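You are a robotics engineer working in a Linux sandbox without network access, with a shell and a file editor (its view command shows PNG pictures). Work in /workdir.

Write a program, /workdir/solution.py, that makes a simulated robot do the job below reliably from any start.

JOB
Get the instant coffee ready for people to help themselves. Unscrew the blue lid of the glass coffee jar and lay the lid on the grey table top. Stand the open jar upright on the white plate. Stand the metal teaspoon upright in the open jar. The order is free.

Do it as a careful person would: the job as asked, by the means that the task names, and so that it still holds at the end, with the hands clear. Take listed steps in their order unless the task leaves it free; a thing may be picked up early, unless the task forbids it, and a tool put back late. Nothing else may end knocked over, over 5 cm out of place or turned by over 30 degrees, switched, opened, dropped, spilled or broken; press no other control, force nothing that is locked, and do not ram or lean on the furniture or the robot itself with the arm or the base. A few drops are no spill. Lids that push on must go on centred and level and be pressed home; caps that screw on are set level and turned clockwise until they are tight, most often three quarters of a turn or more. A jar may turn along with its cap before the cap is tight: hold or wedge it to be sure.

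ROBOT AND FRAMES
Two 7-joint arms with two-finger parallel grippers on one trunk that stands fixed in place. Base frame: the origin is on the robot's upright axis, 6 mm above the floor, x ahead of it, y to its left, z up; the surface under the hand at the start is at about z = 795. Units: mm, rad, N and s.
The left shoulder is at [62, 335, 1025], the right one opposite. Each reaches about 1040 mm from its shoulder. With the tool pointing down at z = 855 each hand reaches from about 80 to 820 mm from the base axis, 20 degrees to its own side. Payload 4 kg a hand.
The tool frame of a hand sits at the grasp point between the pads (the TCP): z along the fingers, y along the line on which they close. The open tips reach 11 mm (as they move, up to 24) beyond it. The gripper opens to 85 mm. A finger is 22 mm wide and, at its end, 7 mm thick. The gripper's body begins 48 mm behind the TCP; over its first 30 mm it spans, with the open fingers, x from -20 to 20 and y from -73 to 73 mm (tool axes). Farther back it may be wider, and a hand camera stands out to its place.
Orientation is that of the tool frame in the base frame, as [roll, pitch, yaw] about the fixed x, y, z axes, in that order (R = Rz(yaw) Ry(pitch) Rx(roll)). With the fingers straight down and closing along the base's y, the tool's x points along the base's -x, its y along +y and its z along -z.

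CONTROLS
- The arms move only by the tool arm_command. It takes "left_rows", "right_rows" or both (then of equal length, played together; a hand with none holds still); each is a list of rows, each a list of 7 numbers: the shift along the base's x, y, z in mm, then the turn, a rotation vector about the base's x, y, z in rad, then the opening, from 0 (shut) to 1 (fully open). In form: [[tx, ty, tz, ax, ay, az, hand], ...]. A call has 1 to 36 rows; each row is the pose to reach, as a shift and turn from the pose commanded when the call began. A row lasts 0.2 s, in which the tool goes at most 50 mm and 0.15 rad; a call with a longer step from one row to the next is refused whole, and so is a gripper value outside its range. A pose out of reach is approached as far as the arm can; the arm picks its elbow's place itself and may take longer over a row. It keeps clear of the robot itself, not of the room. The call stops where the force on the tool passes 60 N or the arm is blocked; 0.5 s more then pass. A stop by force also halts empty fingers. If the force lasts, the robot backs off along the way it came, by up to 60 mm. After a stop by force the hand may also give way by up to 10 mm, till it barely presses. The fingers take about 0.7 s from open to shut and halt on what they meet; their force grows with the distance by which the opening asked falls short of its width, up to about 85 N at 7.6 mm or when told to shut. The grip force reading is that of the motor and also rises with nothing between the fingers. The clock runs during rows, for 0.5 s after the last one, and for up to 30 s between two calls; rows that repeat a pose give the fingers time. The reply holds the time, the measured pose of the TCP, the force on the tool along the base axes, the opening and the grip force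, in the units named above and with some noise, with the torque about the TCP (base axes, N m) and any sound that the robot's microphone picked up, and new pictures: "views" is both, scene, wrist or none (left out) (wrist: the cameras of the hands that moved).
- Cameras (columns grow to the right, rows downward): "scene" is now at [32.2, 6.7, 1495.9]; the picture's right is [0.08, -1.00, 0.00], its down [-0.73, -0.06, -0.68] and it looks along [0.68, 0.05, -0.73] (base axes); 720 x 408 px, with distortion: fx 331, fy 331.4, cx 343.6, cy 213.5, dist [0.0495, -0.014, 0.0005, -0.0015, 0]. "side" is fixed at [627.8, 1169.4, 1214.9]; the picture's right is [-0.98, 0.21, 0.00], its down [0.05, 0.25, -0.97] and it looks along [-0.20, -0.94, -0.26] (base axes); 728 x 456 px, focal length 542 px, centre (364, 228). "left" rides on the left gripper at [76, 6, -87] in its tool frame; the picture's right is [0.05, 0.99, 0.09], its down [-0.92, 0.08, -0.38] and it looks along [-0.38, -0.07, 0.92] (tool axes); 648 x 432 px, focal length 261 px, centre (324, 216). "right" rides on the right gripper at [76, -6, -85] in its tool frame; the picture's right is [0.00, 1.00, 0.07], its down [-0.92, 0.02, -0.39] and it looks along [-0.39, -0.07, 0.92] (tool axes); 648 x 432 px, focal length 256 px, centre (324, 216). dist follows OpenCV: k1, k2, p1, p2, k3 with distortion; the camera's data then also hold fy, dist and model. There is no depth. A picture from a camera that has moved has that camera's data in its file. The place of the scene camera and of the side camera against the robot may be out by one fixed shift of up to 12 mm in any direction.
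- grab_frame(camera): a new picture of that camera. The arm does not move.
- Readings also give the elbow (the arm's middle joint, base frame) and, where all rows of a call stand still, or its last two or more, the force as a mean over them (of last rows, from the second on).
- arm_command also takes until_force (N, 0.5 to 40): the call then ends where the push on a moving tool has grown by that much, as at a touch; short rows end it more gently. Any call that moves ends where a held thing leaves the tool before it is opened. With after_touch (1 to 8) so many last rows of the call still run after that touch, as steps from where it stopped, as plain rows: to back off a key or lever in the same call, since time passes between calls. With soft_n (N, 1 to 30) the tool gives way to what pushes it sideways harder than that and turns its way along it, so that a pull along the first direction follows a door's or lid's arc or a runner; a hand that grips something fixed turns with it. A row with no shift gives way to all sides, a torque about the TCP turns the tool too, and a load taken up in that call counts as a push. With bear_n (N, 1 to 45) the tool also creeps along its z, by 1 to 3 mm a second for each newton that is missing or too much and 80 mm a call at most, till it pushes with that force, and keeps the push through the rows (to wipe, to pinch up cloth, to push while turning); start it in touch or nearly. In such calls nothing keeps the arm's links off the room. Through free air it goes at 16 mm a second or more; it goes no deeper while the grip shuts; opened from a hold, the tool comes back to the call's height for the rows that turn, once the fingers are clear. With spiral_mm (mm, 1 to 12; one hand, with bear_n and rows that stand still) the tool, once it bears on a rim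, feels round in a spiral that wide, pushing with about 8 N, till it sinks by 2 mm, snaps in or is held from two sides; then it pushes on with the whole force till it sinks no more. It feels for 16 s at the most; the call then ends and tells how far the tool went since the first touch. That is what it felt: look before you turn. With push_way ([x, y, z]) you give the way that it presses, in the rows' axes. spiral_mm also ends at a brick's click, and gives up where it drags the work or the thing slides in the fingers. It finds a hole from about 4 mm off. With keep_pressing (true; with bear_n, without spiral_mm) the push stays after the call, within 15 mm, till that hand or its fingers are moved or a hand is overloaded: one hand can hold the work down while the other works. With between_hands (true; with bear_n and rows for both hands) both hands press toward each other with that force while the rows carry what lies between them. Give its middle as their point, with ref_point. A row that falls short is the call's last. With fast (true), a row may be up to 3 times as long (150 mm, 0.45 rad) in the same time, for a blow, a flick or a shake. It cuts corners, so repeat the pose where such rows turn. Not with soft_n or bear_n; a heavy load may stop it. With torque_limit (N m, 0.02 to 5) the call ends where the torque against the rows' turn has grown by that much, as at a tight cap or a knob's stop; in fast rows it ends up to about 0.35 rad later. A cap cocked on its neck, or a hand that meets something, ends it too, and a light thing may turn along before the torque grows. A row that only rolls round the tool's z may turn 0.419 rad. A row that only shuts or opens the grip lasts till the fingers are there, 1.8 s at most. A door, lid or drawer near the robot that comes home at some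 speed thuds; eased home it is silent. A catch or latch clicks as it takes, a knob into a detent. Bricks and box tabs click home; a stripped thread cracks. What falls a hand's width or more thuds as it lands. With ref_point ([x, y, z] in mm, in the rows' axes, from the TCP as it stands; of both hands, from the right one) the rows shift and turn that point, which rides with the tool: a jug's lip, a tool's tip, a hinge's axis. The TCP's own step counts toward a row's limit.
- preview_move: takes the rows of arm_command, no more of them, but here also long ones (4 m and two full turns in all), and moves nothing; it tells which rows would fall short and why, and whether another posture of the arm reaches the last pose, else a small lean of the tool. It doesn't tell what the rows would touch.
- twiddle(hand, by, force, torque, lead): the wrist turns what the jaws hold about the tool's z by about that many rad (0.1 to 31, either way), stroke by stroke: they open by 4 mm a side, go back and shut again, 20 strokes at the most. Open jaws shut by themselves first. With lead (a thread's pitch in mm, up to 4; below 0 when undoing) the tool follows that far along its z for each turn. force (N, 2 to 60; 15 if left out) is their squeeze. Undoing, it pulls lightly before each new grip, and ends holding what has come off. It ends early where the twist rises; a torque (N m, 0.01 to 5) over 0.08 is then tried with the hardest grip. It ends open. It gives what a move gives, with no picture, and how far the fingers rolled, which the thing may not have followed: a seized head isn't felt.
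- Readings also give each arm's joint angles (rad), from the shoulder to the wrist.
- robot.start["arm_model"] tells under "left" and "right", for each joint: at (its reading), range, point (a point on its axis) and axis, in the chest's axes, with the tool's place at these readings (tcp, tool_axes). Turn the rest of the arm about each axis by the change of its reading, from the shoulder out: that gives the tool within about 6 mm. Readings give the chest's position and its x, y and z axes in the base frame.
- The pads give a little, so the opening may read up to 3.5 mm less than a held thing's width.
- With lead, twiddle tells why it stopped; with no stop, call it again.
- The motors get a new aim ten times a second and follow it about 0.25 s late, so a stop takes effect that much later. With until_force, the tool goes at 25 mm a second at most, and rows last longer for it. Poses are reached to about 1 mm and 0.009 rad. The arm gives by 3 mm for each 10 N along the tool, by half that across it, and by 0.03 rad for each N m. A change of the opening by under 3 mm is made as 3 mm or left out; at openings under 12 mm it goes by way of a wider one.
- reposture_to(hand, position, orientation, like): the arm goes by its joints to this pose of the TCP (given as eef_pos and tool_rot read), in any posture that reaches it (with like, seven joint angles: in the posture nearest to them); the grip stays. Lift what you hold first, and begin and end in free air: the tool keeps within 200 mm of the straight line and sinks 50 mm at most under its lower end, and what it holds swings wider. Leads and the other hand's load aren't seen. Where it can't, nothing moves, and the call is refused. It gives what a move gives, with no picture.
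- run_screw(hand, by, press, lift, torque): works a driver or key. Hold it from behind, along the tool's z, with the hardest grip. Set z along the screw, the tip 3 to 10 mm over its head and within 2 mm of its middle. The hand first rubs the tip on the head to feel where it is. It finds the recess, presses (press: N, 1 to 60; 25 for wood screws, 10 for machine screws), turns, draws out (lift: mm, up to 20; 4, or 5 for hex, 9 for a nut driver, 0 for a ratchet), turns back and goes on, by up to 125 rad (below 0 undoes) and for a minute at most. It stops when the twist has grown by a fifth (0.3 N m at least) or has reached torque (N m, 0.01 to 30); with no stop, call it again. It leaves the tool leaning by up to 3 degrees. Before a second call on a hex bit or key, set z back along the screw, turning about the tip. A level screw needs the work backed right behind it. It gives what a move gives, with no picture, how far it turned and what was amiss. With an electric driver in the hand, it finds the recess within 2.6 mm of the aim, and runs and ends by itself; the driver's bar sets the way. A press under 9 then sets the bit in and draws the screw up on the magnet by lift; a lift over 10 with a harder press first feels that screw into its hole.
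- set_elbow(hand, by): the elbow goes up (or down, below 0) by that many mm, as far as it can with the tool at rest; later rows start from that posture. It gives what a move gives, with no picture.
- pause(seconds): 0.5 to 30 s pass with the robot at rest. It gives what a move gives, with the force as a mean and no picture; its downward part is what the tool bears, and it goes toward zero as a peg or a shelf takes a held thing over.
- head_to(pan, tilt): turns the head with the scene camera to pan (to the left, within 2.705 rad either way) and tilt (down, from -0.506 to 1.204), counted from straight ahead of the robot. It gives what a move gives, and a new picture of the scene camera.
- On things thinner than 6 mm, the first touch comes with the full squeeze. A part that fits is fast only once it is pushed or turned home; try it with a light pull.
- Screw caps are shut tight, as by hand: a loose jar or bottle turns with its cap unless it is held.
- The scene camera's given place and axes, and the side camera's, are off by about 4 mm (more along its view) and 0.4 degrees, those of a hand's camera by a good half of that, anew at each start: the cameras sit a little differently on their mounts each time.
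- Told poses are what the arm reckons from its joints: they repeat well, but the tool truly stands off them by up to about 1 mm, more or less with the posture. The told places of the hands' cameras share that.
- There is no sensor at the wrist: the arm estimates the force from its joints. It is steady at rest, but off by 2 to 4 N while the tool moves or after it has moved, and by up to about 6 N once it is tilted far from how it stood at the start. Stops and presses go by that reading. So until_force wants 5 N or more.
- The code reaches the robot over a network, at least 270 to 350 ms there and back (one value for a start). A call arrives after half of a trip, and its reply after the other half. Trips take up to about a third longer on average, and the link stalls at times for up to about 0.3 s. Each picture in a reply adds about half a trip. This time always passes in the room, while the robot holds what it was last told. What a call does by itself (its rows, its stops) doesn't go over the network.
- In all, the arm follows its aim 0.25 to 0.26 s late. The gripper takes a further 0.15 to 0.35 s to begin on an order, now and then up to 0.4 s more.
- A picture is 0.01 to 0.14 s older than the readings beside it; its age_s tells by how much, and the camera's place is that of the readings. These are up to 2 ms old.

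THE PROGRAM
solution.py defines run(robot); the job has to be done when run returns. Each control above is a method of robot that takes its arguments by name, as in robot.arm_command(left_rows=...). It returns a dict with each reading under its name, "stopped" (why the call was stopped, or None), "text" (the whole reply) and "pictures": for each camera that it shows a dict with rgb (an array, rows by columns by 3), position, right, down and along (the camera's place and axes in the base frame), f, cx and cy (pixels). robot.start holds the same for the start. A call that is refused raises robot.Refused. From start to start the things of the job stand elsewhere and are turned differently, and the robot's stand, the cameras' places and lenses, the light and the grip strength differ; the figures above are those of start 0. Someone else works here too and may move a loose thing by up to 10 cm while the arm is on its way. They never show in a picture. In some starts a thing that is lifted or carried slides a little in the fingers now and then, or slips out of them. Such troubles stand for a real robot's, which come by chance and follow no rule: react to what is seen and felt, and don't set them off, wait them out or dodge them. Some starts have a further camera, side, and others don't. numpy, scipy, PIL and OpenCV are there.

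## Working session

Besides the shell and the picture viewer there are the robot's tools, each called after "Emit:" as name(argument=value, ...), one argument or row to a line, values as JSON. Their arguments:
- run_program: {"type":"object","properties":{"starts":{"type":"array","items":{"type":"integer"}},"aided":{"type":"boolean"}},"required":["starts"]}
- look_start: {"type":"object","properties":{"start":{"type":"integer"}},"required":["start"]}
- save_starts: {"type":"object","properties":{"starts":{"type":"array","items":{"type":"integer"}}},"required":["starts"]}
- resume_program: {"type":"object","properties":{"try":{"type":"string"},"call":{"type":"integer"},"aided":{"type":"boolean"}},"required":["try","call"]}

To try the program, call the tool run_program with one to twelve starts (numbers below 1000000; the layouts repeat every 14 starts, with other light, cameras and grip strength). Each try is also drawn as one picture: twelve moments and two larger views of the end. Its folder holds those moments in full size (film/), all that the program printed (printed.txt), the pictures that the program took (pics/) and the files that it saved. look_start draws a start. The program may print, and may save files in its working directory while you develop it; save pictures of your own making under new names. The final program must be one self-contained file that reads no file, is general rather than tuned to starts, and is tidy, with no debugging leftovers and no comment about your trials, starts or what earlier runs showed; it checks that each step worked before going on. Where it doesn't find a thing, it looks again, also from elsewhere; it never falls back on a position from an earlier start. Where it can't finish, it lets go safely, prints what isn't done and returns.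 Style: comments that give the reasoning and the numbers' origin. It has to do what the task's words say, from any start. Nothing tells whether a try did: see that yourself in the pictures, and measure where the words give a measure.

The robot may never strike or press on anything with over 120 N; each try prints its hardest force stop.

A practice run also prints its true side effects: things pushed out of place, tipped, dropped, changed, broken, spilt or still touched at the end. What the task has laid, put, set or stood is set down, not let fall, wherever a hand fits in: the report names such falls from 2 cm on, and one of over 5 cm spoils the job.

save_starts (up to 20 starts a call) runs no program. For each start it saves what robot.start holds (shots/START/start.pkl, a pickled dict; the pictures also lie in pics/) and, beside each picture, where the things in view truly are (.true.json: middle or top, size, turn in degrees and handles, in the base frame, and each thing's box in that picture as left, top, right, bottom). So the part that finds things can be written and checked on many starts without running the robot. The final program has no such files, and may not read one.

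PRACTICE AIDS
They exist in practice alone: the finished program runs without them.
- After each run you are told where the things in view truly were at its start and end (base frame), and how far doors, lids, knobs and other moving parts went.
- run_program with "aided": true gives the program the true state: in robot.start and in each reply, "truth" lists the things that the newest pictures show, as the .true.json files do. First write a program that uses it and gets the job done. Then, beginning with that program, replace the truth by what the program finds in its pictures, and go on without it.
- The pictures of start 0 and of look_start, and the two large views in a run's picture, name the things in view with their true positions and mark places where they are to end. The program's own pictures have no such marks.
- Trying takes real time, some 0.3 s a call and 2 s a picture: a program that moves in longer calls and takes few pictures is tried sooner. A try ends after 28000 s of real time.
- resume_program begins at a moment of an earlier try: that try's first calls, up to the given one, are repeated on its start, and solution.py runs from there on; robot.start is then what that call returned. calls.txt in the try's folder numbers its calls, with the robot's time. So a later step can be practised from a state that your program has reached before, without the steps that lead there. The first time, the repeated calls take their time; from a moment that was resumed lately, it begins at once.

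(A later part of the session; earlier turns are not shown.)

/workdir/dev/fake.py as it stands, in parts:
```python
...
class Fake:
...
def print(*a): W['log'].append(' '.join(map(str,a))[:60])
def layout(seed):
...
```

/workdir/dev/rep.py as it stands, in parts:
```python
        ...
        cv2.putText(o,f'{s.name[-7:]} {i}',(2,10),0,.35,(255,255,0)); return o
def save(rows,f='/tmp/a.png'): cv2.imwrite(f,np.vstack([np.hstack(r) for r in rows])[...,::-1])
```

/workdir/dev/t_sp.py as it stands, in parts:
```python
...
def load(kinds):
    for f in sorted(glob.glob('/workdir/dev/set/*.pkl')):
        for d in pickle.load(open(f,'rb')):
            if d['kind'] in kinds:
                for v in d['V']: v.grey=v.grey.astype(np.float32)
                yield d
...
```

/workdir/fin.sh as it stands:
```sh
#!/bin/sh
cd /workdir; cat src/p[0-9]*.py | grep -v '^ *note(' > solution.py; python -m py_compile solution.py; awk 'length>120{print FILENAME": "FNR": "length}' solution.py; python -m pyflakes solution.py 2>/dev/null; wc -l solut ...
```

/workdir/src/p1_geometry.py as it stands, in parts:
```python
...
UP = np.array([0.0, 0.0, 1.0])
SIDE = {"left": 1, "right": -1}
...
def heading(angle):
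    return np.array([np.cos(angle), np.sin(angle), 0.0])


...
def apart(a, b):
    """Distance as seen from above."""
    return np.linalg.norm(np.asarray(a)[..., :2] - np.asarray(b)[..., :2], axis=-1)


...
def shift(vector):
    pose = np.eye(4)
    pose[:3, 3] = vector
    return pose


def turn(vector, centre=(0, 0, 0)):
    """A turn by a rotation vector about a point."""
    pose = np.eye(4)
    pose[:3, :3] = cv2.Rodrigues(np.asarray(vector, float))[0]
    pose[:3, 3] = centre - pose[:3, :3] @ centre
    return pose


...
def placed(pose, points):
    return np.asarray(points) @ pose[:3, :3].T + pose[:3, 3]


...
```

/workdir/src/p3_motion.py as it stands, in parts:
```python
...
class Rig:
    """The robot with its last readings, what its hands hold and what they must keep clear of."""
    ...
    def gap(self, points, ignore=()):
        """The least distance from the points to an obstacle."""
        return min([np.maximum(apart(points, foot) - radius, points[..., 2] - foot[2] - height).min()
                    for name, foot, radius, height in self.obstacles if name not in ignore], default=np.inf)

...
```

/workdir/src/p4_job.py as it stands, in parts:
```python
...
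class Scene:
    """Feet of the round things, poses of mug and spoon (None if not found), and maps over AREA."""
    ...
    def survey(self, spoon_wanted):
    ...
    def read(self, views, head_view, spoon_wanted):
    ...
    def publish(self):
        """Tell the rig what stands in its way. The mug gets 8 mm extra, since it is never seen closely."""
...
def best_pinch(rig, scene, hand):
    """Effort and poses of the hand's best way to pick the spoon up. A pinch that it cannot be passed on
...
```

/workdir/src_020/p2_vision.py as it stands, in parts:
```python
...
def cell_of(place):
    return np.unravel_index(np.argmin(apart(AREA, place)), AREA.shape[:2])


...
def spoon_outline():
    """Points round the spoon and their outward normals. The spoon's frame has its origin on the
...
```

```bash
cd /workdir && cat > dev/t_hem.py <<'E'
__name__='x'
exec(open('/workdir/dev/fake.py').read())
res={}
for seed in eval(sys.argv[1]):
    layout(seed); g=np.random.default_rng(seed); u=g.uniform
    rig=Rig(Fake()); sc=Scene(rig); sc.survey(); sc.lid=sc.jar.copy(); sc.jar=sc.plate+6*UP; sc.publish()
    kind=['lid','mug','plate'][seed%3]; c,r={'lid':(sc.lid,32.5),'mug':(sc.mug[:3,3],39),'plate':(sc.plate,100)}[kind]
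    for _ in range(5000):
        S=shift(c+(r+u(0,80))*heading(u(0,7)))@turn(u(0,7)*UP); P=placed(S,spoon_outline()[0])
        d=apart(P,c).min()-r
        if 3<d<15 and rig.gap(P,('table',))>-5 and min(sc.inside[cell_of(p)] for p in P[::12])>5 and apart(S[:3,3],(0,0))<880: break
    else: continue
    sc.spoon=S; t=time.time(); e=min(best_pinch(rig,sc,h)[0] for h in SIDE)
    res.setdefault(kind,[]).append('%.1f'%e+('(%.0fs)'%(time.time()-t) if time.time()-t>8 else ''))
for k,v in res.items(): sys.stdout.write(k+' '+' '.join(v)+'\n')
E
(timeout 560 python dev/t_hem.py "range(0,75)" > /tmp/hem.txt 2>&1 &) ; timeout 560 python dev/fake.py "list(range(14,60))+list(range(1000,1025))" | cut -c1-230 | head -20; sleep 5; cat /tmp/hem.txt
```

```text
27 J[315.4 329.1] P[339.4 -40.6] S[402.  135.4]@4 M[288.4 550.5] n69 4s H=r az1.9 ['plate', 'plate'] | Setback: no bare table top for the lid is within reach | A=l lean0.00 beta0 | Done
45 J[343.6 115.7] P[ 271.6 -167.5] S[301.3 266.3]@124 M[326.8 403.4] n79 4s H=r az1.9 ['stay', 'plate'] | Setback: no bare table top for the lid is within reach | H=r az1.6 ['plate'] | A=l lean0.10 beta0 | Done
1005 J[814.  -80.1] P[709.6 360.9] S[674.7 476.1]@-154 M[ 767.1 -300.1] n84 11s H=l az-0.8 ['[590.  60.]', 'plate'] | FETCH l [622.  56.] | Setback: the spoon could not be passed on as it was held | A=r lean0.00 beta0 | Done
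1011 J[451.3 -53.7] P[ 355.  -314.9] S[ 564.7 -310.3]@-38 M[345.1 474.5] n58 2s H=l az-1.7 ['plate', 'plate'] | A=r lean0.00 beta0 | !nowatch3 | Done
1015 J[685.2 103.3] P[625.2 325. ] S[539.2 493.9]@37 M[ 725.4 -308.8] n81 11s H=r az1.2 ['plate', 'plate'] | FETCH l [528. 164.] | Setback: the spoon could not be passed on as it was held | A=r lean0.00 beta0 | Done
1017 J[797.   90.7] P[751.  303.6] S[490.7 473. ]@8 M[ 705.3 -473. ] n82 13s H=l az-0.8 ['[550. 100.]', 'plate'] | FETCH l [442.  36.] | Setback: the spoon could not be passed on as it was held | A=r lean0.00 beta0 | Done
1022 J[ 686.5 -138.3] P[654.7 405.2] S[545.6 533.4]@63 M[ 736.2 -389.9] n86 16s H=l az-1.1 ['[570.  80.]', 'plate'] | FETCH l [530. 162.] | Setback: the spoon could not be passed on as it was held | A=r lean0.00 beta0 | Done
lid 0.2 0.1 0.2 0.0 1.0 0.1 0.2 0.5 0.0 0.3 0.2 0.5 0.4 0.9 0.0 1.4 0.2 0.0 0.3 0.0 0.0 0.0 0.3 0.0 1.0
mug 0.0 0.0 0.1 0.1 0.0 3.1 0.0 0.2 0.3 1.1 0.0 0.4 0.2 3.5 0.0 0.2 3.4 0.0 3.3 3.2 1.1 0.1 0.3 0.0
plate inf 0.2 0.0 0.5 0.0 0.5 0.0 1.4 0.5 0.5 0.8 0.0 0.0 0.3 2.5 2.0 2.0 0.5 2.5 0.0 3.0 2.0 2.1 0.5 0.5
```

```bash
cd /workdir && cp -r src src_025 && ./fin.sh && grep -n "note\|pickle\|open(\|truth" solution.py | head
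```

```text
1689 solution.py
```

Emit:
run_program(
  starts=[44,45,46,47,48,49,50,51,52,53,54,55],
)

```text
start 44: the program ran to its end; ended at 362 s after 125 calls; force stops 0; side effects: none; picture: runs/026_start44/film.png
truly, at the start (base frame, mm): coffee jar middle [643.0, 52.0, 889.0], turned -67.0 degrees; sorting table top top [502.0, -31.0, 808.0], turned -96.0 degrees; side plate middle [709.0, 257.0, 818.0], turned 179.0 degrees; teaspoon middle [728.0, -281.0, 815.0], turned 107.0 degrees; lid middle [643.0, 52.0, 961.0], turned -67.0 degrees; original contract middle [384.0, -181.0, 810.0], turned -106.0 degrees; requisition form middle [397.0, 111.0, 808.0], its own corners [[279.0, 242.0, 808.0], [241.0, 30.0, 808.0], [515.0, -20.0, 808.0], [554.0, 193.0, 808.0]], 100% lying open; circular middle [426.0, 380.0, 808.0], its own corners [[293.0, 495.0, 808.0], [281.0, 280.0, 808.0], [560.0, 264.0, 808.0], [572.0, 480.0, 808.0]], 100% lying open
truly, at the end (base frame, mm): coffee jar middle [710.0, 259.0, 896.0], turned -50.0 degrees; sorting table top top [502.0, -31.0, 808.0], turned -96.0 degrees; side plate middle [709.0, 257.0, 818.0], turned 179.0 degrees; teaspoon middle [712.0, 253.0, 900.0], turned -147.0 degrees; mug middle [643.0, -465.0, 855.0], turned -37.0 degrees; circular middle [426.0, 380.0, 808.0], its own corners [[293.0, 495.0, 808.0], [281.0, 280.0, 808.0], [560.0, 264.0, 808.0], [572.0, 480.0, 808.0]], 100% lying open; blank paper block middle [335.0, -474.0, 823.0], turned -101.0 degrees
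Done: the lid lies on the table, and the jar stands on the plate with the spoon in it.

start 45: the program ran to its end; ended at 335 s after 118 calls; force stops 0; side effects: none; picture: runs/026_start45/film.png
truly, at the start (base frame, mm): coffee jar middle [490.0, 115.0, 883.0], turned 179.0 degrees; sorting table top top [542.0, -1.0, 801.0], turned 85.0 degrees; side plate middle [325.0, -136.0, 811.0], turned -96.0 degrees; teaspoon middle [304.0, 31.0, 808.0], turned 53.0 degrees; lid middle [490.0, 115.0, 955.0], turned -124.0 degrees; mug middle [421.0, 503.0, 849.0], turned 65.0 degrees
truly, at the end (base frame, mm): coffee jar middle [327.0, -133.0, 889.0], turned 145.0 degrees; sorting table top top [542.0, -1.0, 801.0], turned 85.0 degrees; side plate middle [325.0, -136.0, 811.0], turned -96.0 degrees; teaspoon middle [328.0, -127.0, 893.0], turned 146.0 degrees; mug middle [421.0, 503.0, 849.0], turned 65.0 degrees; lid middle [428.0, -293.0, 814.0], turned -124.0 degrees; circular middle [627.0, -410.0, 801.0], its own corners [[763.0, -523.0, 801.0], [770.0, -307.0, 801.0], [491.0, -297.0, 801.0], [484.0, -513.0, 801.0]], 100% lying open; blank paper block middle [692.0, 455.0, 816.0], turned 85.0 degrees
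Done: the lid lies on the table, and the jar stands on the plate with the spoon in it.

start 46: the program ran to its end; ended at 523 s after 207 calls; force stops 0; side effects: none; picture: runs/026_start46/film.png
truly, at the start (base frame, mm): coffee jar middle [678.0, -154.0, 889.0], turned -7.0 degrees; sorting table top top [457.0, -55.0, 808.0], turned -91.0 degrees; side plate middle [663.0, 181.0, 818.0], turned -128.0 degrees; teaspoon middle [531.0, -125.0, 815.0], turned 70.0 degrees; requisition form middle [339.0, 77.0, 808.0], its own corners [[210.0, 197.0, 808.0], [191.0, -19.0, 808.0], [469.0, -43.0, 808.0], [488.0, 172.0, 808.0]], 100% lying open; original contract middle [354.0, -268.0, 810.0], turned -72.0 degrees; circular middle [344.0, 347.0, 808.0], its own corners [[201.0, 450.0, 808.0], [208.0, 234.0, 808.0], [487.0, 244.0, 808.0], [479.0, 460.0, 808.0]], 100% lying open
truly, at the end (base frame, mm): coffee jar middle [662.0, 178.0, 896.0], turned -6.0 degrees; sorting table top top [457.0, -55.0, 808.0], turned -91.0 degrees; side plate middle [663.0, 181.0, 818.0], turned -128.0 degrees; teaspoon middle [662.0, 173.0, 901.0], turned -127.0 degrees; mug middle [598.0, -566.0, 855.0], turned -135.0 degrees; lid middle [596.0, 346.0, 821.0], turned -38.0 degrees; blank paper block middle [318.0, -520.0, 823.0], turned -82.0 degrees; circular middle [344.0, 347.0, 808.0], its own corners [[201.0, 450.0, 808.0], [208.0, 234.0, 808.0], [487.0, 244.0, 808.0], [479.0, 460.0, 808.0]], 100% lying open; original contract middle [354.0, -268.0, 810.0], turned -72.0 degrees
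Setback: the jar is not where it was
Setback: stopped in row 16 (right hand): the held thing left the tool; the commanded pose is now the measured one
Setback: stopped in row 4 (right hand): the held thing left the tool; the commanded pose is now the measured one
Done: the lid lies on the table, and the jar stands on the plate with the spoon in it.

start 47: the program ran to its end; ended at 467 s after 186 calls; force stops 0; side effects: none; picture: runs/026_start47/film.png
truly, at the start (base frame, mm): coffee jar middle [436.0, 226.0, 881.0], turned 20.0 degrees; sorting table top top [597.0, -17.0, 799.0], turned 87.0 degrees; side plate middle [430.0, -225.0, 809.0], turned 99.0 degrees; teaspoon middle [413.0, 70.0, 806.0], turned 104.0 degrees; lid middle [436.0, 226.0, 954.0], turned 108.0 degrees; mug middle [433.0, 394.0, 847.0], turned 81.0 degrees
truly, at the end (base frame, mm): coffee jar middle [430.0, -223.0, 887.0], turned 12.0 degrees; sorting table top top [597.0, -17.0, 799.0], turned 87.0 degrees; side plate middle [430.0, -225.0, 809.0], turned 99.0 degrees; teaspoon middle [431.0, -218.0, 901.0], turned -13.0 degrees; mug middle [433.0, 394.0, 847.0], turned 81.0 degrees; circular middle [697.0, -423.0, 800.0], its own corners [[836.0, -530.0, 799.0], [836.0, -314.0, 800.0], [557.0, -315.0, 799.0], [557.0, -531.0, 799.0]], 100% lying open
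Setback: stopped in row 5 (left hand): the held thing left the tool; the commanded pose is now the measured one
Setback: stopped in row 5 (left hand): the held thing left the tool; the commanded pose is now the measured one
Done: the lid lies on the table, and the jar stands on the plate with the spoon in it.

start 48: the program ran to its end; ended at 383 s after 127 calls; force stops 0; side effects: none; picture: runs/026_start48/film.png
truly, at the start (base frame, mm): coffee jar middle [743.0, -47.0, 889.0], turned -55.0 degrees; sorting table top top [529.0, 14.0, 808.0], turned -93.0 degrees; side plate middle [748.0, 311.0, 817.0], turned -140.0 degrees; teaspoon middle [665.0, -260.0, 815.0], turned -125.0 degrees; requisition form middle [415.0, 150.0, 808.0], its own corners [[290.0, 274.0, 808.0], [264.0, 59.0, 808.0], [541.0, 26.0, 808.0], [567.0, 241.0, 808.0]], 100% lying open; original contract middle [405.0, -110.0, 809.0], turned -94.0 degrees
truly, at the end (base frame, mm): coffee jar middle [749.0, 309.0, 895.0], turned -38.0 degrees; sorting table top top [529.0, 14.0, 808.0], turned -93.0 degrees; side plate middle [748.0, 311.0, 817.0], turned -140.0 degrees; teaspoon middle [752.0, 301.0, 899.0], turned -46.0 degrees; mug middle [657.0, -447.0, 855.0], turned -36.0 degrees; blank paper block middle [386.0, -443.0, 822.0], turned -93.0 degrees; circular middle [429.0, 420.0, 808.0], its own corners [[289.0, 527.0, 808.0], [290.0, 311.0, 808.0], [569.0, 312.0, 808.0], [568.0, 528.0, 808.0]], 100% lying open
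Done: the lid lies on the table, and the jar stands on the plate with the spoon in it.

start 49: the program ran to its end; ended at 345 s after 125 calls; force stops 0; side effects: none; picture: runs/026_start49/film.png
truly, at the start (base frame, mm): coffee jar middle [638.0, -32.0, 882.0], turned -80.0 degrees; sorting table top top [543.0, -26.0, 800.0], turned -89.0 degrees; side plate middle [746.0, 177.0, 810.0], turned 36.0 degrees; teaspoon middle [661.0, -301.0, 807.0], turned 8.0 degrees; lid middle [638.0, -32.0, 954.0], turned -39.0 degrees; requisition form middle [421.0, 102.0, 800.0], its own corners [[288.0, 217.0, 800.0], [276.0, 2.0, 800.0], [555.0, -13.0, 800.0], [566.0, 203.0, 800.0]], 100% lying open; original contract middle [427.0, -230.0, 802.0], turned -87.0 degrees
truly, at the end (base frame, mm): coffee jar middle [747.0, 179.0, 888.0], turned -55.0 degrees; sorting table top top [543.0, -26.0, 800.0], turned -89.0 degrees; side plate middle [746.0, 177.0, 810.0], turned 36.0 degrees; teaspoon middle [750.0, 171.0, 892.0], turned -26.0 degrees; blank paper block middle [426.0, -491.0, 815.0], turned -98.0 degrees; circular middle [417.0, 372.0, 800.0], its own corners [[270.0, 470.0, 800.0], [285.0, 255.0, 800.0], [563.0, 274.0, 800.0], [548.0, 490.0, 800.0]], 100% lying open; mug middle [712.0, -493.0, 848.0], turned -148.0 degrees
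Setback: the spoon is not where it was
Done: the lid lies on the table, and the jar stands on the plate with the spoon in it.

start 50: the program ran to its end; ended at 384 s after 142 calls; force stops 0; side effects: none; picture: runs/026_start50/film.png
truly, at the start (base frame, mm): coffee jar middle [757.0, -220.0, 872.0], turned -164.0 degrees; sorting table top top [496.0, -26.0, 790.0], turned -94.0 degrees; side plate middle [691.0, -9.0, 800.0], turned -67.0 degrees; teaspoon middle [598.0, -363.0, 797.0], turned 166.0 degrees; requisition form middle [384.0, 111.0, 791.0], its own corners [[260.0, 237.0, 791.0], [231.0, 23.0, 791.0], [508.0, -14.0, 791.0], [537.0, 200.0, 791.0]], 100% lying open; original contract middle [365.0, -164.0, 792.0], turned -92.0 degrees; lid middle [757.0, -220.0, 944.0], turned -164.0 degrees; blank paper block middle [342.0, -459.0, 805.0], turned -90.0 degrees
truly, at the end (base frame, mm): coffee jar middle [692.0, -11.0, 878.0], turned -145.0 degrees; sorting table top top [496.0, -26.0, 790.0], turned -94.0 degrees; side plate middle [691.0, -9.0, 800.0], turned -67.0 degrees; teaspoon middle [696.0, -20.0, 880.0], turned -48.0 degrees; mug middle [637.0, -477.0, 838.0], turned -144.0 degrees; blank paper block middle [342.0, -459.0, 805.0], turned -90.0 degrees; circular middle [401.0, 381.0, 791.0], its own corners [[262.0, 490.0, 791.0], [260.0, 274.0, 791.0], [539.0, 271.0, 791.0], [541.0, 487.0, 791.0]], 100% lying open
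Done: the lid lies on the table, and the jar stands on the plate with the spoon in it.

start 51: the program ran to its end; ended at 516 s after 206 calls; force stops 0; side effects: none; picture: runs/026_start51/film.png
truly, at the start (base frame, mm): coffee jar middle [632.0, -65.0, 872.0], turned -165.0 degrees; sorting table top top [454.0, -9.0, 790.0], turned -91.0 degrees; side plate middle [646.0, 331.0, 800.0], turned -25.0 degrees; teaspoon middle [601.0, -222.0, 797.0], turned 165.0 degrees; lid middle [632.0, -65.0, 944.0], turned -85.0 degrees; original contract middle [405.0, -151.0, 792.0], turned -97.0 degrees; requisition form middle [336.0, 123.0, 790.0], its own corners [[206.0, 242.0, 790.0], [188.0, 27.0, 790.0], [466.0, 4.0, 790.0], [484.0, 219.0, 790.0]], 100% lying open
truly, at the end (base frame, mm): coffee jar middle [646.0, 332.0, 878.0], turned -141.0 degrees; sorting table top top [454.0, -9.0, 790.0], turned -91.0 degrees; side plate middle [646.0, 331.0, 800.0], turned -25.0 degrees; teaspoon middle [645.0, 326.0, 879.0], turned -84.0 degrees; mug middle [665.0, -424.0, 838.0], turned -136.0 degrees; blank paper block middle [378.0, -471.0, 805.0], turned -89.0 degrees
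Setback: no bare table top for the lid is within reach
Setback: stopped (right hand): the held thing left the tool; the commanded pose is now the measured one
Done: the lid lies on the table, and the jar stands on the plate with the spoon in it.

start 52: the program ran to its end; ended at 351 s after 127 calls; force stops 0; side effects: none; picture: runs/026_start52/film.png
truly, at the start (base frame, mm): coffee jar middle [724.0, -106.0, 881.0], turned 75.0 degrees; sorting table top top [621.0, -125.0, 800.0], turned -85.0 degrees; side plate middle [751.0, 166.0, 809.0], turned 43.0 degrees; teaspoon middle [849.0, -150.0, 807.0], turned -95.0 degrees; requisition form middle [490.0, -7.0, 800.0], its own corners [[348.0, 98.0, 800.0], [353.0, -118.0, 800.0], [632.0, -112.0, 800.0], [627.0, 104.0, 800.0]], 100% lying open; circular middle [465.0, 262.0, 800.0], its own corners [[312.0, 349.0, 800.0], [343.0, 135.0, 800.0], [619.0, 175.0, 800.0], [588.0, 389.0, 800.0]], 100% lying open; lid middle [724.0, -106.0, 953.0], turned 75.0 degrees
truly, at the end (base frame, mm): coffee jar middle [747.0, 168.0, 887.0], turned 53.0 degrees; sorting table top top [621.0, -125.0, 800.0], turned -85.0 degrees; side plate middle [751.0, 166.0, 809.0], turned 43.0 degrees; teaspoon middle [745.0, 166.0, 893.0], turned -101.0 degrees; blank paper block middle [594.0, -572.0, 814.0], turned -94.0 degrees; lid middle [661.0, 325.0, 812.0], turned 44.0 degrees; original contract middle [608.0, -311.0, 801.0], turned -90.0 degrees; circular middle [465.0, 262.0, 800.0], its own corners [[312.0, 349.0, 800.0], [343.0, 135.0, 800.0], [619.0, 175.0, 800.0], [588.0, 389.0, 800.0]], 100% lying open
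Done: the lid lies on the table, and the jar stands on the plate with the spoon in it.

start 53: the program ran to its end; ended at 505 s after 191 calls; force stops 0; side effects: none; picture: runs/026_start53/film.png
truly, at the start (base frame, mm): coffee jar middle [713.0, 47.0, 878.0], turned -147.0 degrees; sorting table top top [492.0, 92.0, 796.0], turned -85.0 degrees; side plate middle [627.0, 460.0, 806.0], turned -12.0 degrees; teaspoon middle [762.0, -126.0, 803.0], turned -53.0 degrees; original contract middle [494.0, -38.0, 798.0], turned -79.0 degrees; requisition form middle [361.0, 210.0, 797.0], its own corners [[219.0, 315.0, 797.0], [224.0, 99.0, 797.0], [503.0, 106.0, 797.0], [498.0, 322.0, 797.0]], 100% lying open; lid middle [713.0, 47.0, 950.0], turned -128.0 degrees; blank paper block middle [515.0, -310.0, 811.0], turned -78.0 degrees
truly, at the end (base frame, mm): coffee jar middle [630.0, 457.0, 884.0], turned -116.0 degrees; sorting table top top [492.0, 92.0, 796.0], turned -85.0 degrees; side plate middle [627.0, 460.0, 806.0], turned -12.0 degrees; teaspoon middle [633.0, 450.0, 893.0], turned 36.0 degrees; blank paper block middle [515.0, -310.0, 811.0], turned -78.0 degrees; circular middle [335.0, 479.0, 797.0], its own corners [[182.0, 566.0, 797.0], [213.0, 352.0, 797.0], [489.0, 393.0, 797.0], [458.0, 606.0, 797.0]], 100% lying open
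Setback: stopped in row 6 (right hand): the held thing left the tool; the commanded pose is now the measured one
Setback: the fingers missed the spoon
Done: the lid lies on the table, and the jar stands on the plate with the spoon in it.

start 54: the program ran to its end; ended at 405 s after 143 calls; force stops 0; side effects: none; picture: runs/026_start54/film.png
truly, at the start (base frame, mm): coffee jar middle [724.0, -81.0, 877.0], turned -116.0 degrees; sorting table top top [610.0, -96.0, 796.0], turned -97.0 degrees; side plate middle [804.0, 268.0, 806.0], turned 74.0 degrees; teaspoon middle [771.0, -281.0, 803.0], turned 128.0 degrees; original contract middle [508.0, -266.0, 798.0], turned -118.0 degrees; requisition form middle [507.0, 48.0, 796.0], its own corners [[391.0, 180.0, 796.0], [349.0, -32.0, 796.0], [623.0, -85.0, 796.0], [664.0, 127.0, 796.0]], 100% lying open; circular middle [540.0, 316.0, 796.0], its own corners [[408.0, 433.0, 796.0], [393.0, 218.0, 796.0], [671.0, 198.0, 796.0], [686.0, 414.0, 796.0]], 100% lying open; lid middle [724.0, -81.0, 950.0], turned -72.0 degrees
truly, at the end (base frame, mm): coffee jar middle [805.0, 268.0, 883.0], turned -89.0 degrees; sorting table top top [610.0, -96.0, 796.0], turned -97.0 degrees; side plate middle [804.0, 268.0, 806.0], turned 74.0 degrees; teaspoon middle [812.0, 257.0, 889.0], turned -6.0 degrees; blank paper block middle [419.0, -544.0, 811.0], turned -98.0 degrees; mug middle [713.0, -593.0, 843.0], turned -45.0 degrees
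Done: the lid lies on the table, and the jar stands on the plate with the spoon in it.

start 55: the program ran to its end; ended at 428 s after 161 calls; force stops 0; side effects: none; picture: runs/026_start55/film.png
truly, at the start (base frame, mm): coffee jar middle [684.0, -80.0, 883.0], turned -60.0 degrees; sorting table top top [513.0, 0.0, 801.0], turned -94.0 degrees; side plate middle [717.0, 375.0, 811.0], turned 169.0 degrees; teaspoon middle [603.0, -205.0, 808.0], turned 82.0 degrees; lid middle [684.0, -80.0, 955.0], turned -46.0 degrees; original contract middle [422.0, -108.0, 803.0], turned -95.0 degrees; requisition form middle [404.0, 139.0, 802.0], its own corners [[282.0, 266.0, 802.0], [250.0, 53.0, 802.0], [526.0, 12.0, 802.0], [558.0, 225.0, 802.0]], 100% lying open; blank paper block middle [380.0, -446.0, 816.0], turned -101.0 degrees
truly, at the end (base frame, mm): coffee jar middle [714.0, 382.0, 889.0], turned -18.0 degrees; sorting table top top [513.0, 0.0, 801.0], turned -94.0 degrees; side plate middle [717.0, 375.0, 811.0], turned 169.0 degrees; teaspoon middle [715.0, 378.0, 891.0], turned -89.0 degrees; blank paper block middle [380.0, -446.0, 816.0], turned -101.0 degrees; circular middle [425.0, 408.0, 802.0], its own corners [[288.0, 520.0, 802.0], [283.0, 304.0, 802.0], [562.0, 297.0, 802.0], [567.0, 512.0, 802.0]], 100% lying open; mug middle [717.0, -366.0, 849.0], turned -90.0 degrees
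Setback: stopped in row 5 (right hand): the held thing left the tool; the commanded pose is now the measured one
Done: the lid lies on the table, and the jar stands on the plate with the spoon in it.
```

```bash
cd /workdir && cp solution.py dev/final_026.py; ls runs/026_start44/film | tail -4; cat > dev/ends.py <<'E'
import cv2,glob,sys,numpy as np
ims=[]
for d in sorted(glob.glob(f'/workdir/runs/{sys.argv[1]}_start*')):
    f=sorted(glob.glob(d+'/pics/*scene.png'))[-1]; im=cv2.imread(f); h,w=im.shape[:2]
    im=cv2.resize(im[int(h*.1):int(h*.8),int(w*.17):int(w*.83)],(470,282),interpolation=cv2.INTER_AREA)
    cv2.putText(im,d.split('_')[-1],(3,14),0,.5,(0,0,255),2); ims.append(im)
while len(ims)%3: ims.append(ims[0]*0)
cv2.imwrite('/tmp/a.png',np.vstack([np.hstack(ims[i:i+3]) for i in range(0,len(ims),3)]))
E
python dev/ends.py 026
```

```text
08_229s.png
09_289s.png
10_342s.png
11_362s.png
```

View /tmp/a.png

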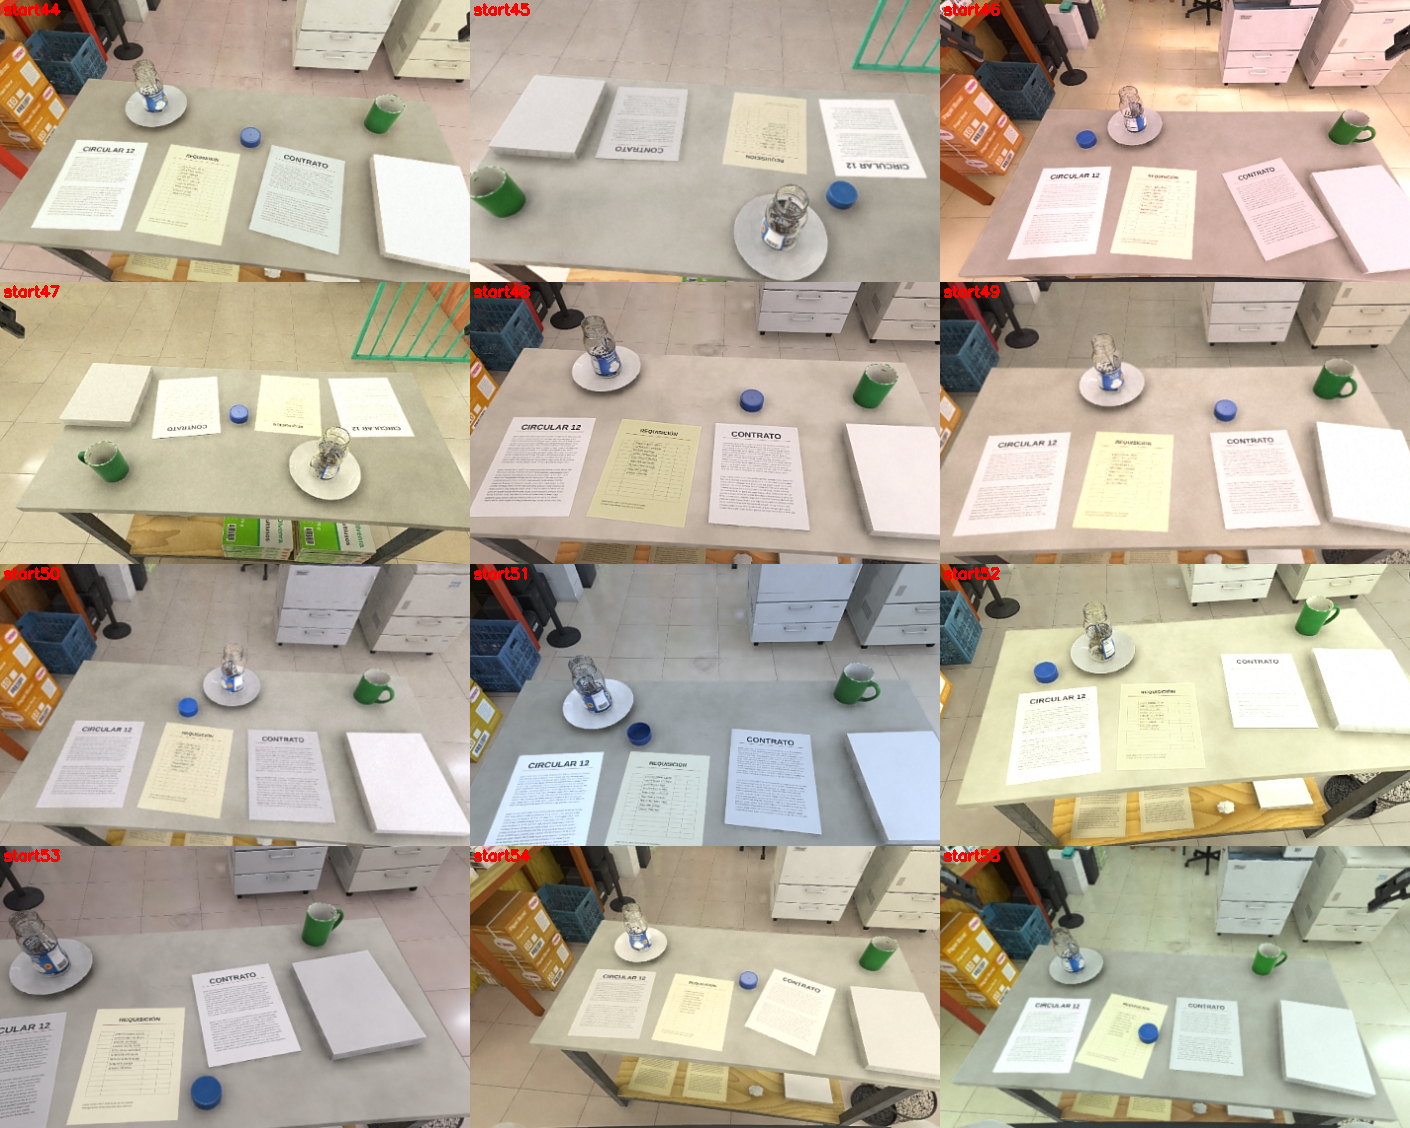

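View /workdir/runs/026_start55/film.png

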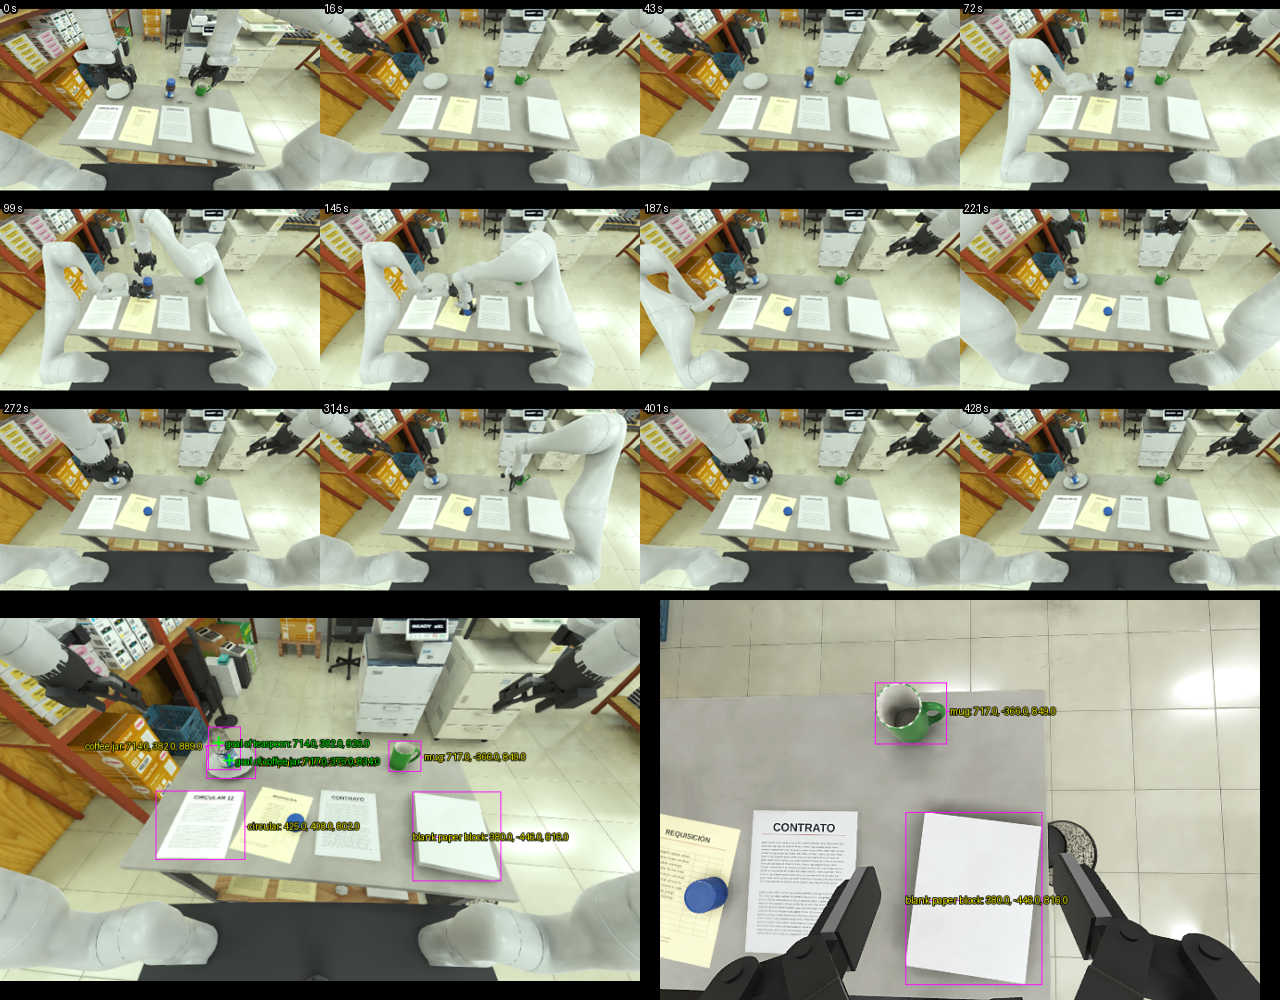

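```bash
cd /workdir && ls runs/026_start55 runs/026_start55/pics | head -40 | tr '\n' ' '; cat runs/026_start55/pics/$(ls runs/026_start55/pics | grep json | sed -n 6p) | head -c 600; echo; sed -n 20,75p runs/026_start55/calls.txt | awk '{printf "%s:%d:%s ", $1,$2,substr($4,1,4)}'
```

```text
runs/026_start55: calls.txt film film.png pics printed.txt solution.py  runs/026_start55/pics: 000_left.json 000_left.png 000_right.json 000_right.png 000_scene.json 000_scene.png 000_side.json 000_side.png 001_scene.json 001_scene.png 009_left.json 009_left.png 010_right.json 010_right.png 014_left.json 014_left.png 015_right.json 015_right.png 019_left.json 019_left.png 020_right.json 020_right.png 024_left.json 024_left.png 025_right.json 025_right.png 026_scene.json 026_scene.png 032_left.json 032_left.png 034_left.json {"position": [377.2, 174.8, 1300.4], "right": [0.0423, -0.9989, -0.0178], "down": [-0.9956, -0.0436, 0.0836], "along": [-0.0843, 0.0141, -0.9963], "f": 270.6, "cx": 324.0, "cy": 216.0, "age_s": 0.045}
20:45:grab 21:64:repo 22:68:repo 23:72:repo 24:72:grab 25:76:arm_ 26:76:grab 27:80:arm_ 28:83:arm_ 29:84:arm_ 30:88:arm_ 31:94:arm_ 32:97:repo 33:99:repo 34:99:grab 35:100:arm_ 36:103:arm_ 37:129:twid 38:130:arm_ 39:132:arm_ 40:133:arm_ 41:137:repo 42:139:arm_ 43:145:arm_ 44:147:arm_ 45:148:arm_ 46:149:repo 47:153:repo 48:156:repo 49:157:repo 50:159:arm_ 51:165:arm_ 52:167:repo 53:170:repo 54:171:grab 55:176:arm_ 56:179:arm_ 57:181:arm_ 58:184:repo 59:186:repo 60:188:repo 61:192:repo 62:197:repo 63:200:repo 64:204:repo 65:209:repo 66:209:grab 67:210:grab 68:212:repo 69:214:repo 70:215:grab 71:215:grab 72:218:repo 73:221:repo 74:221:grab 75:222:grab 
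```

```bash
cd /workdir && sed -n 20,110p runs/026_start51/calls.txt | awk '{printf "%s:%d:%s ", $1,$2,substr($4,1,1)}'; ls runs/026_start51/film | tr '\n' ' '; ls runs/026_start51/pics | grep png | tr '\n' ' ' | cut -c150-900; python - <<'E'
import cv2
im=cv2.imread('/workdir/runs/026_start51/film.png'); cv2.imwrite('/tmp/a.png',im[:600])
E
```

```text
20:44:g 21:61:r 22:65:r 23:68:r 24:69:g 25:72:a 26:73:g 27:77:a 28:79:a 29:82:r 30:83:g 31:84:a 32:86:a 33:113:t 34:114:a 35:116:a 36:117:a 37:123:a 38:124:a 39:126:a 40:128:a 41:136:a 42:140:r 43:144:r 44:146:r 45:151:r 46:155:r 47:156:g 48:156:g 49:159:r 50:161:r 51:161:g 52:161:g 53:164:r 54:166:r 55:167:g 56:167:g 57:170:r 58:173:r 59:173:g 60:174:g 61:175:g 62:187:r 63:189:a 64:196:a 65:198:a 66:199:a 67:201:r 68:206:r 69:209:r 70:212:r 71:212:g 72:213:g 73:215:r 74:218:r 75:218:g 76:219:g 77:221:r 78:224:r 79:224:g 80:224:g 81:227:r 82:230:r 83:231:g 84:231:g 85:232:g 86:243:r 87:248:r 88:251:r 89:252:g 90:255:a 91:256:g 92:260:a 93:262:a 94:264:r 95:266:a 96:271:a 97:275:r 98:275:g 99:281:a 100:282:a 101:284:a 102:288:r 103:290:r 104:294:r 105:298:r 106:301:r 107:305:r 108:309:r 109:309:g 110:309:g 00_0s.png 01_25s.png 02_42s.png 03_77s.png 04_137s.png 05_173s.png 06_198s.png 07_248s.png 08_314s.png 09_387s.png 10_460s.png 11_516s.png 024_left.png 025_right.png 026_scene.png 032_left.png 034_left.png 040_right.png 063_left.png 064_right.png 067_left.png 068_right.png 072_left.png 073_right.png 077_left.png 078_right.png 079_scene.png 092_left.png 093_right.png 096_left.png 097_right.png 101_left.png 102_right.png 105_left.png 106_right.png 107_scene.png 112_left.png 114_left.png 122_right.png 135_left.png 136_right.png 140_left.png 141_right.png 144_left.png 145_right.png 148_left.png 149_right.png 150_scene.png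 153_right.png 178_right.png 179_left.png 182_left.png 195_left.png 196_right.png 199_left.png 200_right.png 203_left.png 204_right.png 207_left.png 208_right.png 209_scene.png 211_right.png 224_left.png 225_right.png 228_left.png 229_right.png 232_left.png 233_rig
```

View /tmp/a.png

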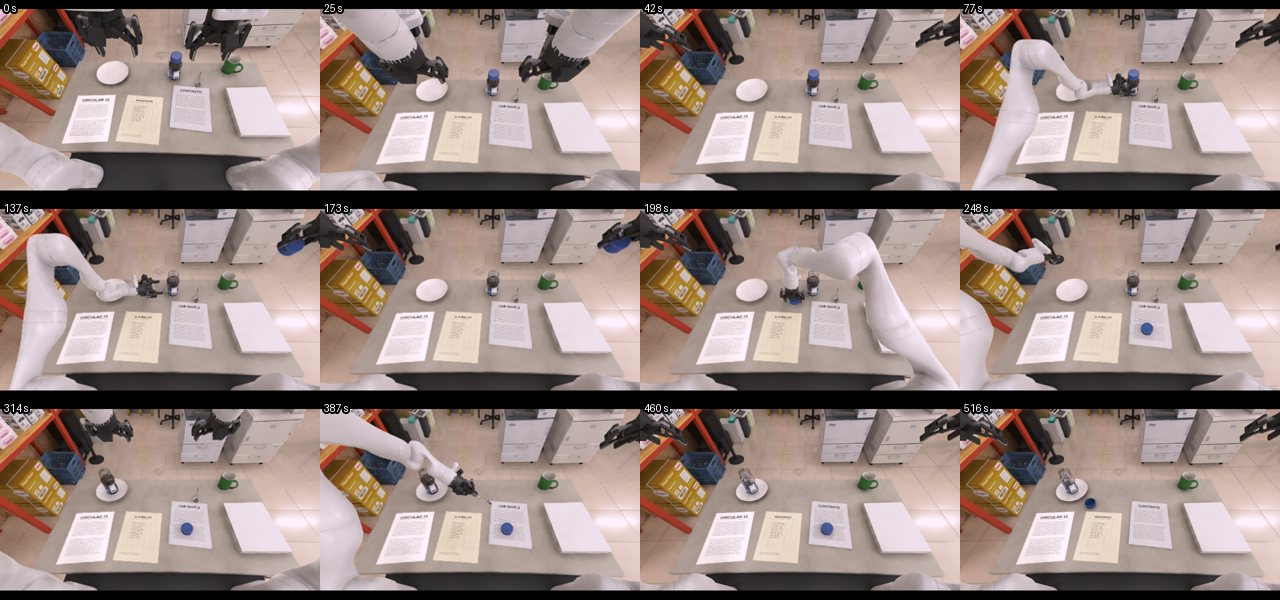

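```bash
cd /workdir/runs/026_start51 && python - <<'E'
import cv2,numpy as np
r=lambda f:cv2.resize(cv2.imread(f),(420,280),interpolation=cv2.INTER_AREA)
a=cv2.imread('film/06_198s.png'); h,w=a.shape[:2]; c=cv2.resize(a[int(h*.35):int(h*.62),int(w*.37):int(w*.6)],(420,280),interpolation=cv2.INTER_CUBIC)
cv2.imwrite('/tmp/a.png',np.vstack([np.hstack([r('pics/064_right.png'),r('pics/078_right.png'),c]),np.hstack([r('pics/093_right.png'),r('pics/097_right.png'),r('pics/106_right.png')])]))
E
```

```text
(no output)
```

View /tmp/a.png

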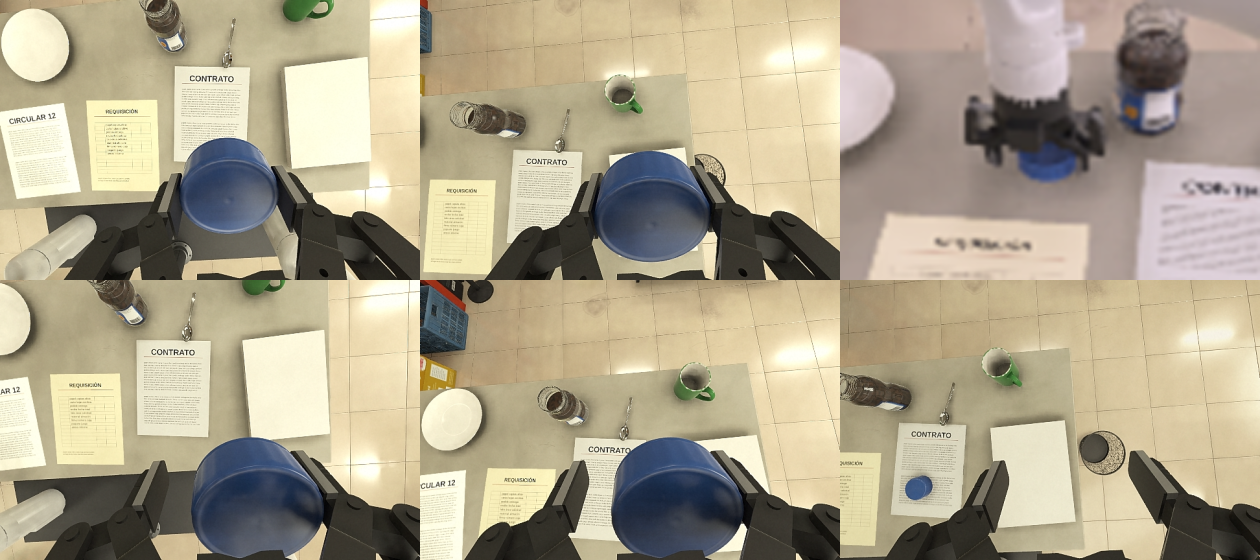

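```bash
cd /workdir && cat > dev/t_lidw.py <<'E'
import pickle,glob,sys
for f in sorted(glob.glob('/workdir/runs/0*/rec.pkl')):
    name=f.split('/')[-2]
    if name<sys.argv[1]: continue
    rec=pickle.load(open(f,'rb'))
    for i,(c,k,o) in enumerate(rec):
        if c=='twiddle':
            h=k['hand']; L=[]
            for c2,k2,o2 in rec[i:i+14]:
                if isinstance(o2,dict) and h+'_grip_width' in o2:
                    if o2[h+'_grip_width']>80: break
                    L.append('%.1f/%.0f'%(o2[h+'_grip_width'],o2[h+'_grasp_force']))
            oh='left' if h=='right' else 'right'
            sz=[t['size'] for r in rec[:i] if isinstance(r[2],dict) for t in r[2].get('truth') or [] if t['name']=='lid' and 'size' in t][:1]
            print(name,' '.join(L),'jar %.1f/%.0f'%(o[oh+'_grip_width'],o[oh+'_grasp_force']),sz); last=o
print(last['stopped'], [l for l in last['text'].split('\n') if not l.startswith(('left_','right_','chest','time','head'))])
E
python dev/t_lidw.py 019
```

```text
019_start34 65.5/72 65.5/71 65.5/71 65.5/72 65.5/71 65.5/71 65.5/71 jar 74.3/69 [[66.0, 65.0, 26.0]]
019_start35 65.6/43 65.6/42 65.6/42 65.6/42 65.6/42 65.6/42 65.6/42 65.6/43 jar 73.9/42 [[66.0, 65.0, 26.0]]
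019_start36 64.8/68 64.8/68 64.8/68 64.8/68 64.8/68 64.8/68 64.8/68 jar 75.5/67 [[66.0, 65.0, 26.0]]
019_start37 65.3/88 65.3/88 65.3/88 65.3/88 64.4/81 64.4/81 64.4/82 jar 74.5/87 [[66.0, 65.0, 26.0]]
019_start38 64.9/60 64.9/61 64.9/60 64.9/61 64.9/59 64.9/59 64.9/59 jar 73.3/59 [[66.0, 65.0, 26.0]]
019_start39 65.7/36 65.7/36 65.7/36 65.7/0 65.7/36 65.7/35 65.7/35 jar 74.0/36 [[66.0, 65.0, 26.0]]
019_start40 65.3/74 65.3/74 65.3/74 65.3/74 65.3/75 65.3/74 65.3/74 65.3/74 jar 76.8/72 [[66.0, 65.0, 26.0]]
019_start41 65.1/67 65.1/67 65.1/67 65.1/68 65.1/67 65.1/67 65.1/67 65.1/67 jar 74.7/68 [[66.0, 65.0, 26.0]]
019_start42 64.8/54 64.8/54 64.8/54 64.8/54 64.8/52 64.4/52 64.4/52 64.4/52 64.4/52 64.4/52 64.4/52 64.4/52 64.4/52 64.4/51 jar 75.1/54 [[66.0, 65.0, 26.0]]
019_start43 65.5/84 65.5/84 65.5/85 65.5/85 65.2/83 65.2/83 65.2/83 jar 72.4/82 [[66.0, 65.0, 26.0]]
020_start35 65.9/42 65.9/42 65.9/42 65.9/42 65.3/0 jar 73.9/42 [[66.0, 65.0, 26.0]]
020_start36 64.4/67 64.4/67 64.4/67 64.4/67 64.4/67 64.4/67 64.4/67 jar 74.4/68 [[66.0, 65.0, 26.0]]
020_start37 65.6/88 65.6/88 65.6/89 65.6/88 64.8/85 64.4/80 64.4/80 jar 74.8/88 [[66.0, 65.0, 26.0]]
020_start38 65.5/62 65.5/62 65.5/62 65.5/62 65.5/15 jar 72.5/56 [[66.0, 65.0, 26.0]]
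020_start41 64.5/66 64.5/66 64.5/66 64.5/66 64.5/66 64.5/66 64.5/66 64.5/66 jar 73.5/66 [[66.0, 65.0, 26.0]]
020_start42 65.3/54 65.3/54 65.3/54 65.3/54 65.3/54 65.3/53 65.3/54 jar 74.0/51 [[66.0, 65.0, 26.0]]
020_start43 65.5/83 65.5/83 65.5/83 65.5/83 65.2/80 64.4/75 64.4/75 jar 72.4/82 [[66.0, 65.0, 26.0]]
021_start21 65.7/62 65.7/62 65.7/62 65.7/63 65.7/62 65.7/62 65.7/62 jar 74.4/61 [[66.0, 65.0, 26.0]]
021_start25 65.6/43 65.6/43 65.6/44 65.6/43 64.4/38 64.4/39 64.4/39 64.4/38 64.4/38 64.4/39 64.4/38 jar 74.0/43 [[66.0, 65.0, 26.0]]
021_start29 65.5/77 65.5/77 65.5/77 65.5/77 65.5/77 65.5/77 65.5/77 jar 72.5/75 [[66.0, 65.0, 26.0]]
021_start34 64.8/70 64.8/70 64.8/70 64.8/70 64.4/68 64.4/68 64.4/68 jar 74.9/72 [[66.0, 65.0, 26.0]]
021_start35 65.6/42 65.6/42 65.6/42 65.6/42 65.6/41 65.6/41 65.6/42 jar 74.4/42 [[66.0, 65.0, 26.0]]
021_start38 65.1/61 65.1/61 64.9/58 64.9/58 64.9/58 64.9/59 64.9/58 jar 73.3/61 [[66.0, 65.0, 26.0]]
021_start40 65.3/74 65.3/73 65.3/74 65.3/73 65.3/74 65.3/73 65.3/73 65.3/74 jar 73.6/66 [[66.0, 65.0, 26.0]]
021_start41 65.7/67 65.7/67 65.7/66 65.7/67 65.7/67 65.7/67 65.7/67 65.7/67 65.7/66 jar 73.5/65 [[66.0, 65.0, 26.0]]
it has come off its thread and is still held ['fingers rolled: -5.934', 'strokes: 3', 'stopped: it has come off its thread and is still held']
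```

```bash
cd /workdir && sed -n 172,206p runs/026_start51/calls.txt | awk '{printf "%s:%d:%s ", $1,$2,substr($4,1,1)}'; ls runs/026_start51/pics | grep png | tail -12 | tr '\n' ' '; cd runs/026_start51; python - <<'E'
import cv2,numpy as np,glob
r=lambda f:cv2.resize(cv2.imread(f),(420,280),interpolation=cv2.INTER_AREA)
F=sorted(glob.glob('pics/*.png'))[-10:]
cv2.imwrite('/tmp/a.png',np.hstack([r(f) for f in F[:3]]))
E
```

```text
172:452:g 173:455:r 174:458:r 175:458:g 176:459:g 177:460:g 178:467:r 179:467:g 180:471:a 181:473:a 182:475:a 183:478:r 184:480:a 185:481:r 186:484:r 187:487:r 188:489:a 189:493:r 190:496:r 191:497:g 192:497:g 193:500:r 194:502:r 195:502:g 196:503:g 197:505:r 198:507:r 199:507:g 200:508:g 201:511:r 202:514:r 203:514:g 204:514:g 205:515:g 208_right.png 209_scene.png 211_right.png 224_left.png 225_right.png 228_left.png 229_right.png 232_left.png 233_right.png 237_left.png 238_right.png 239_scene.png 
```

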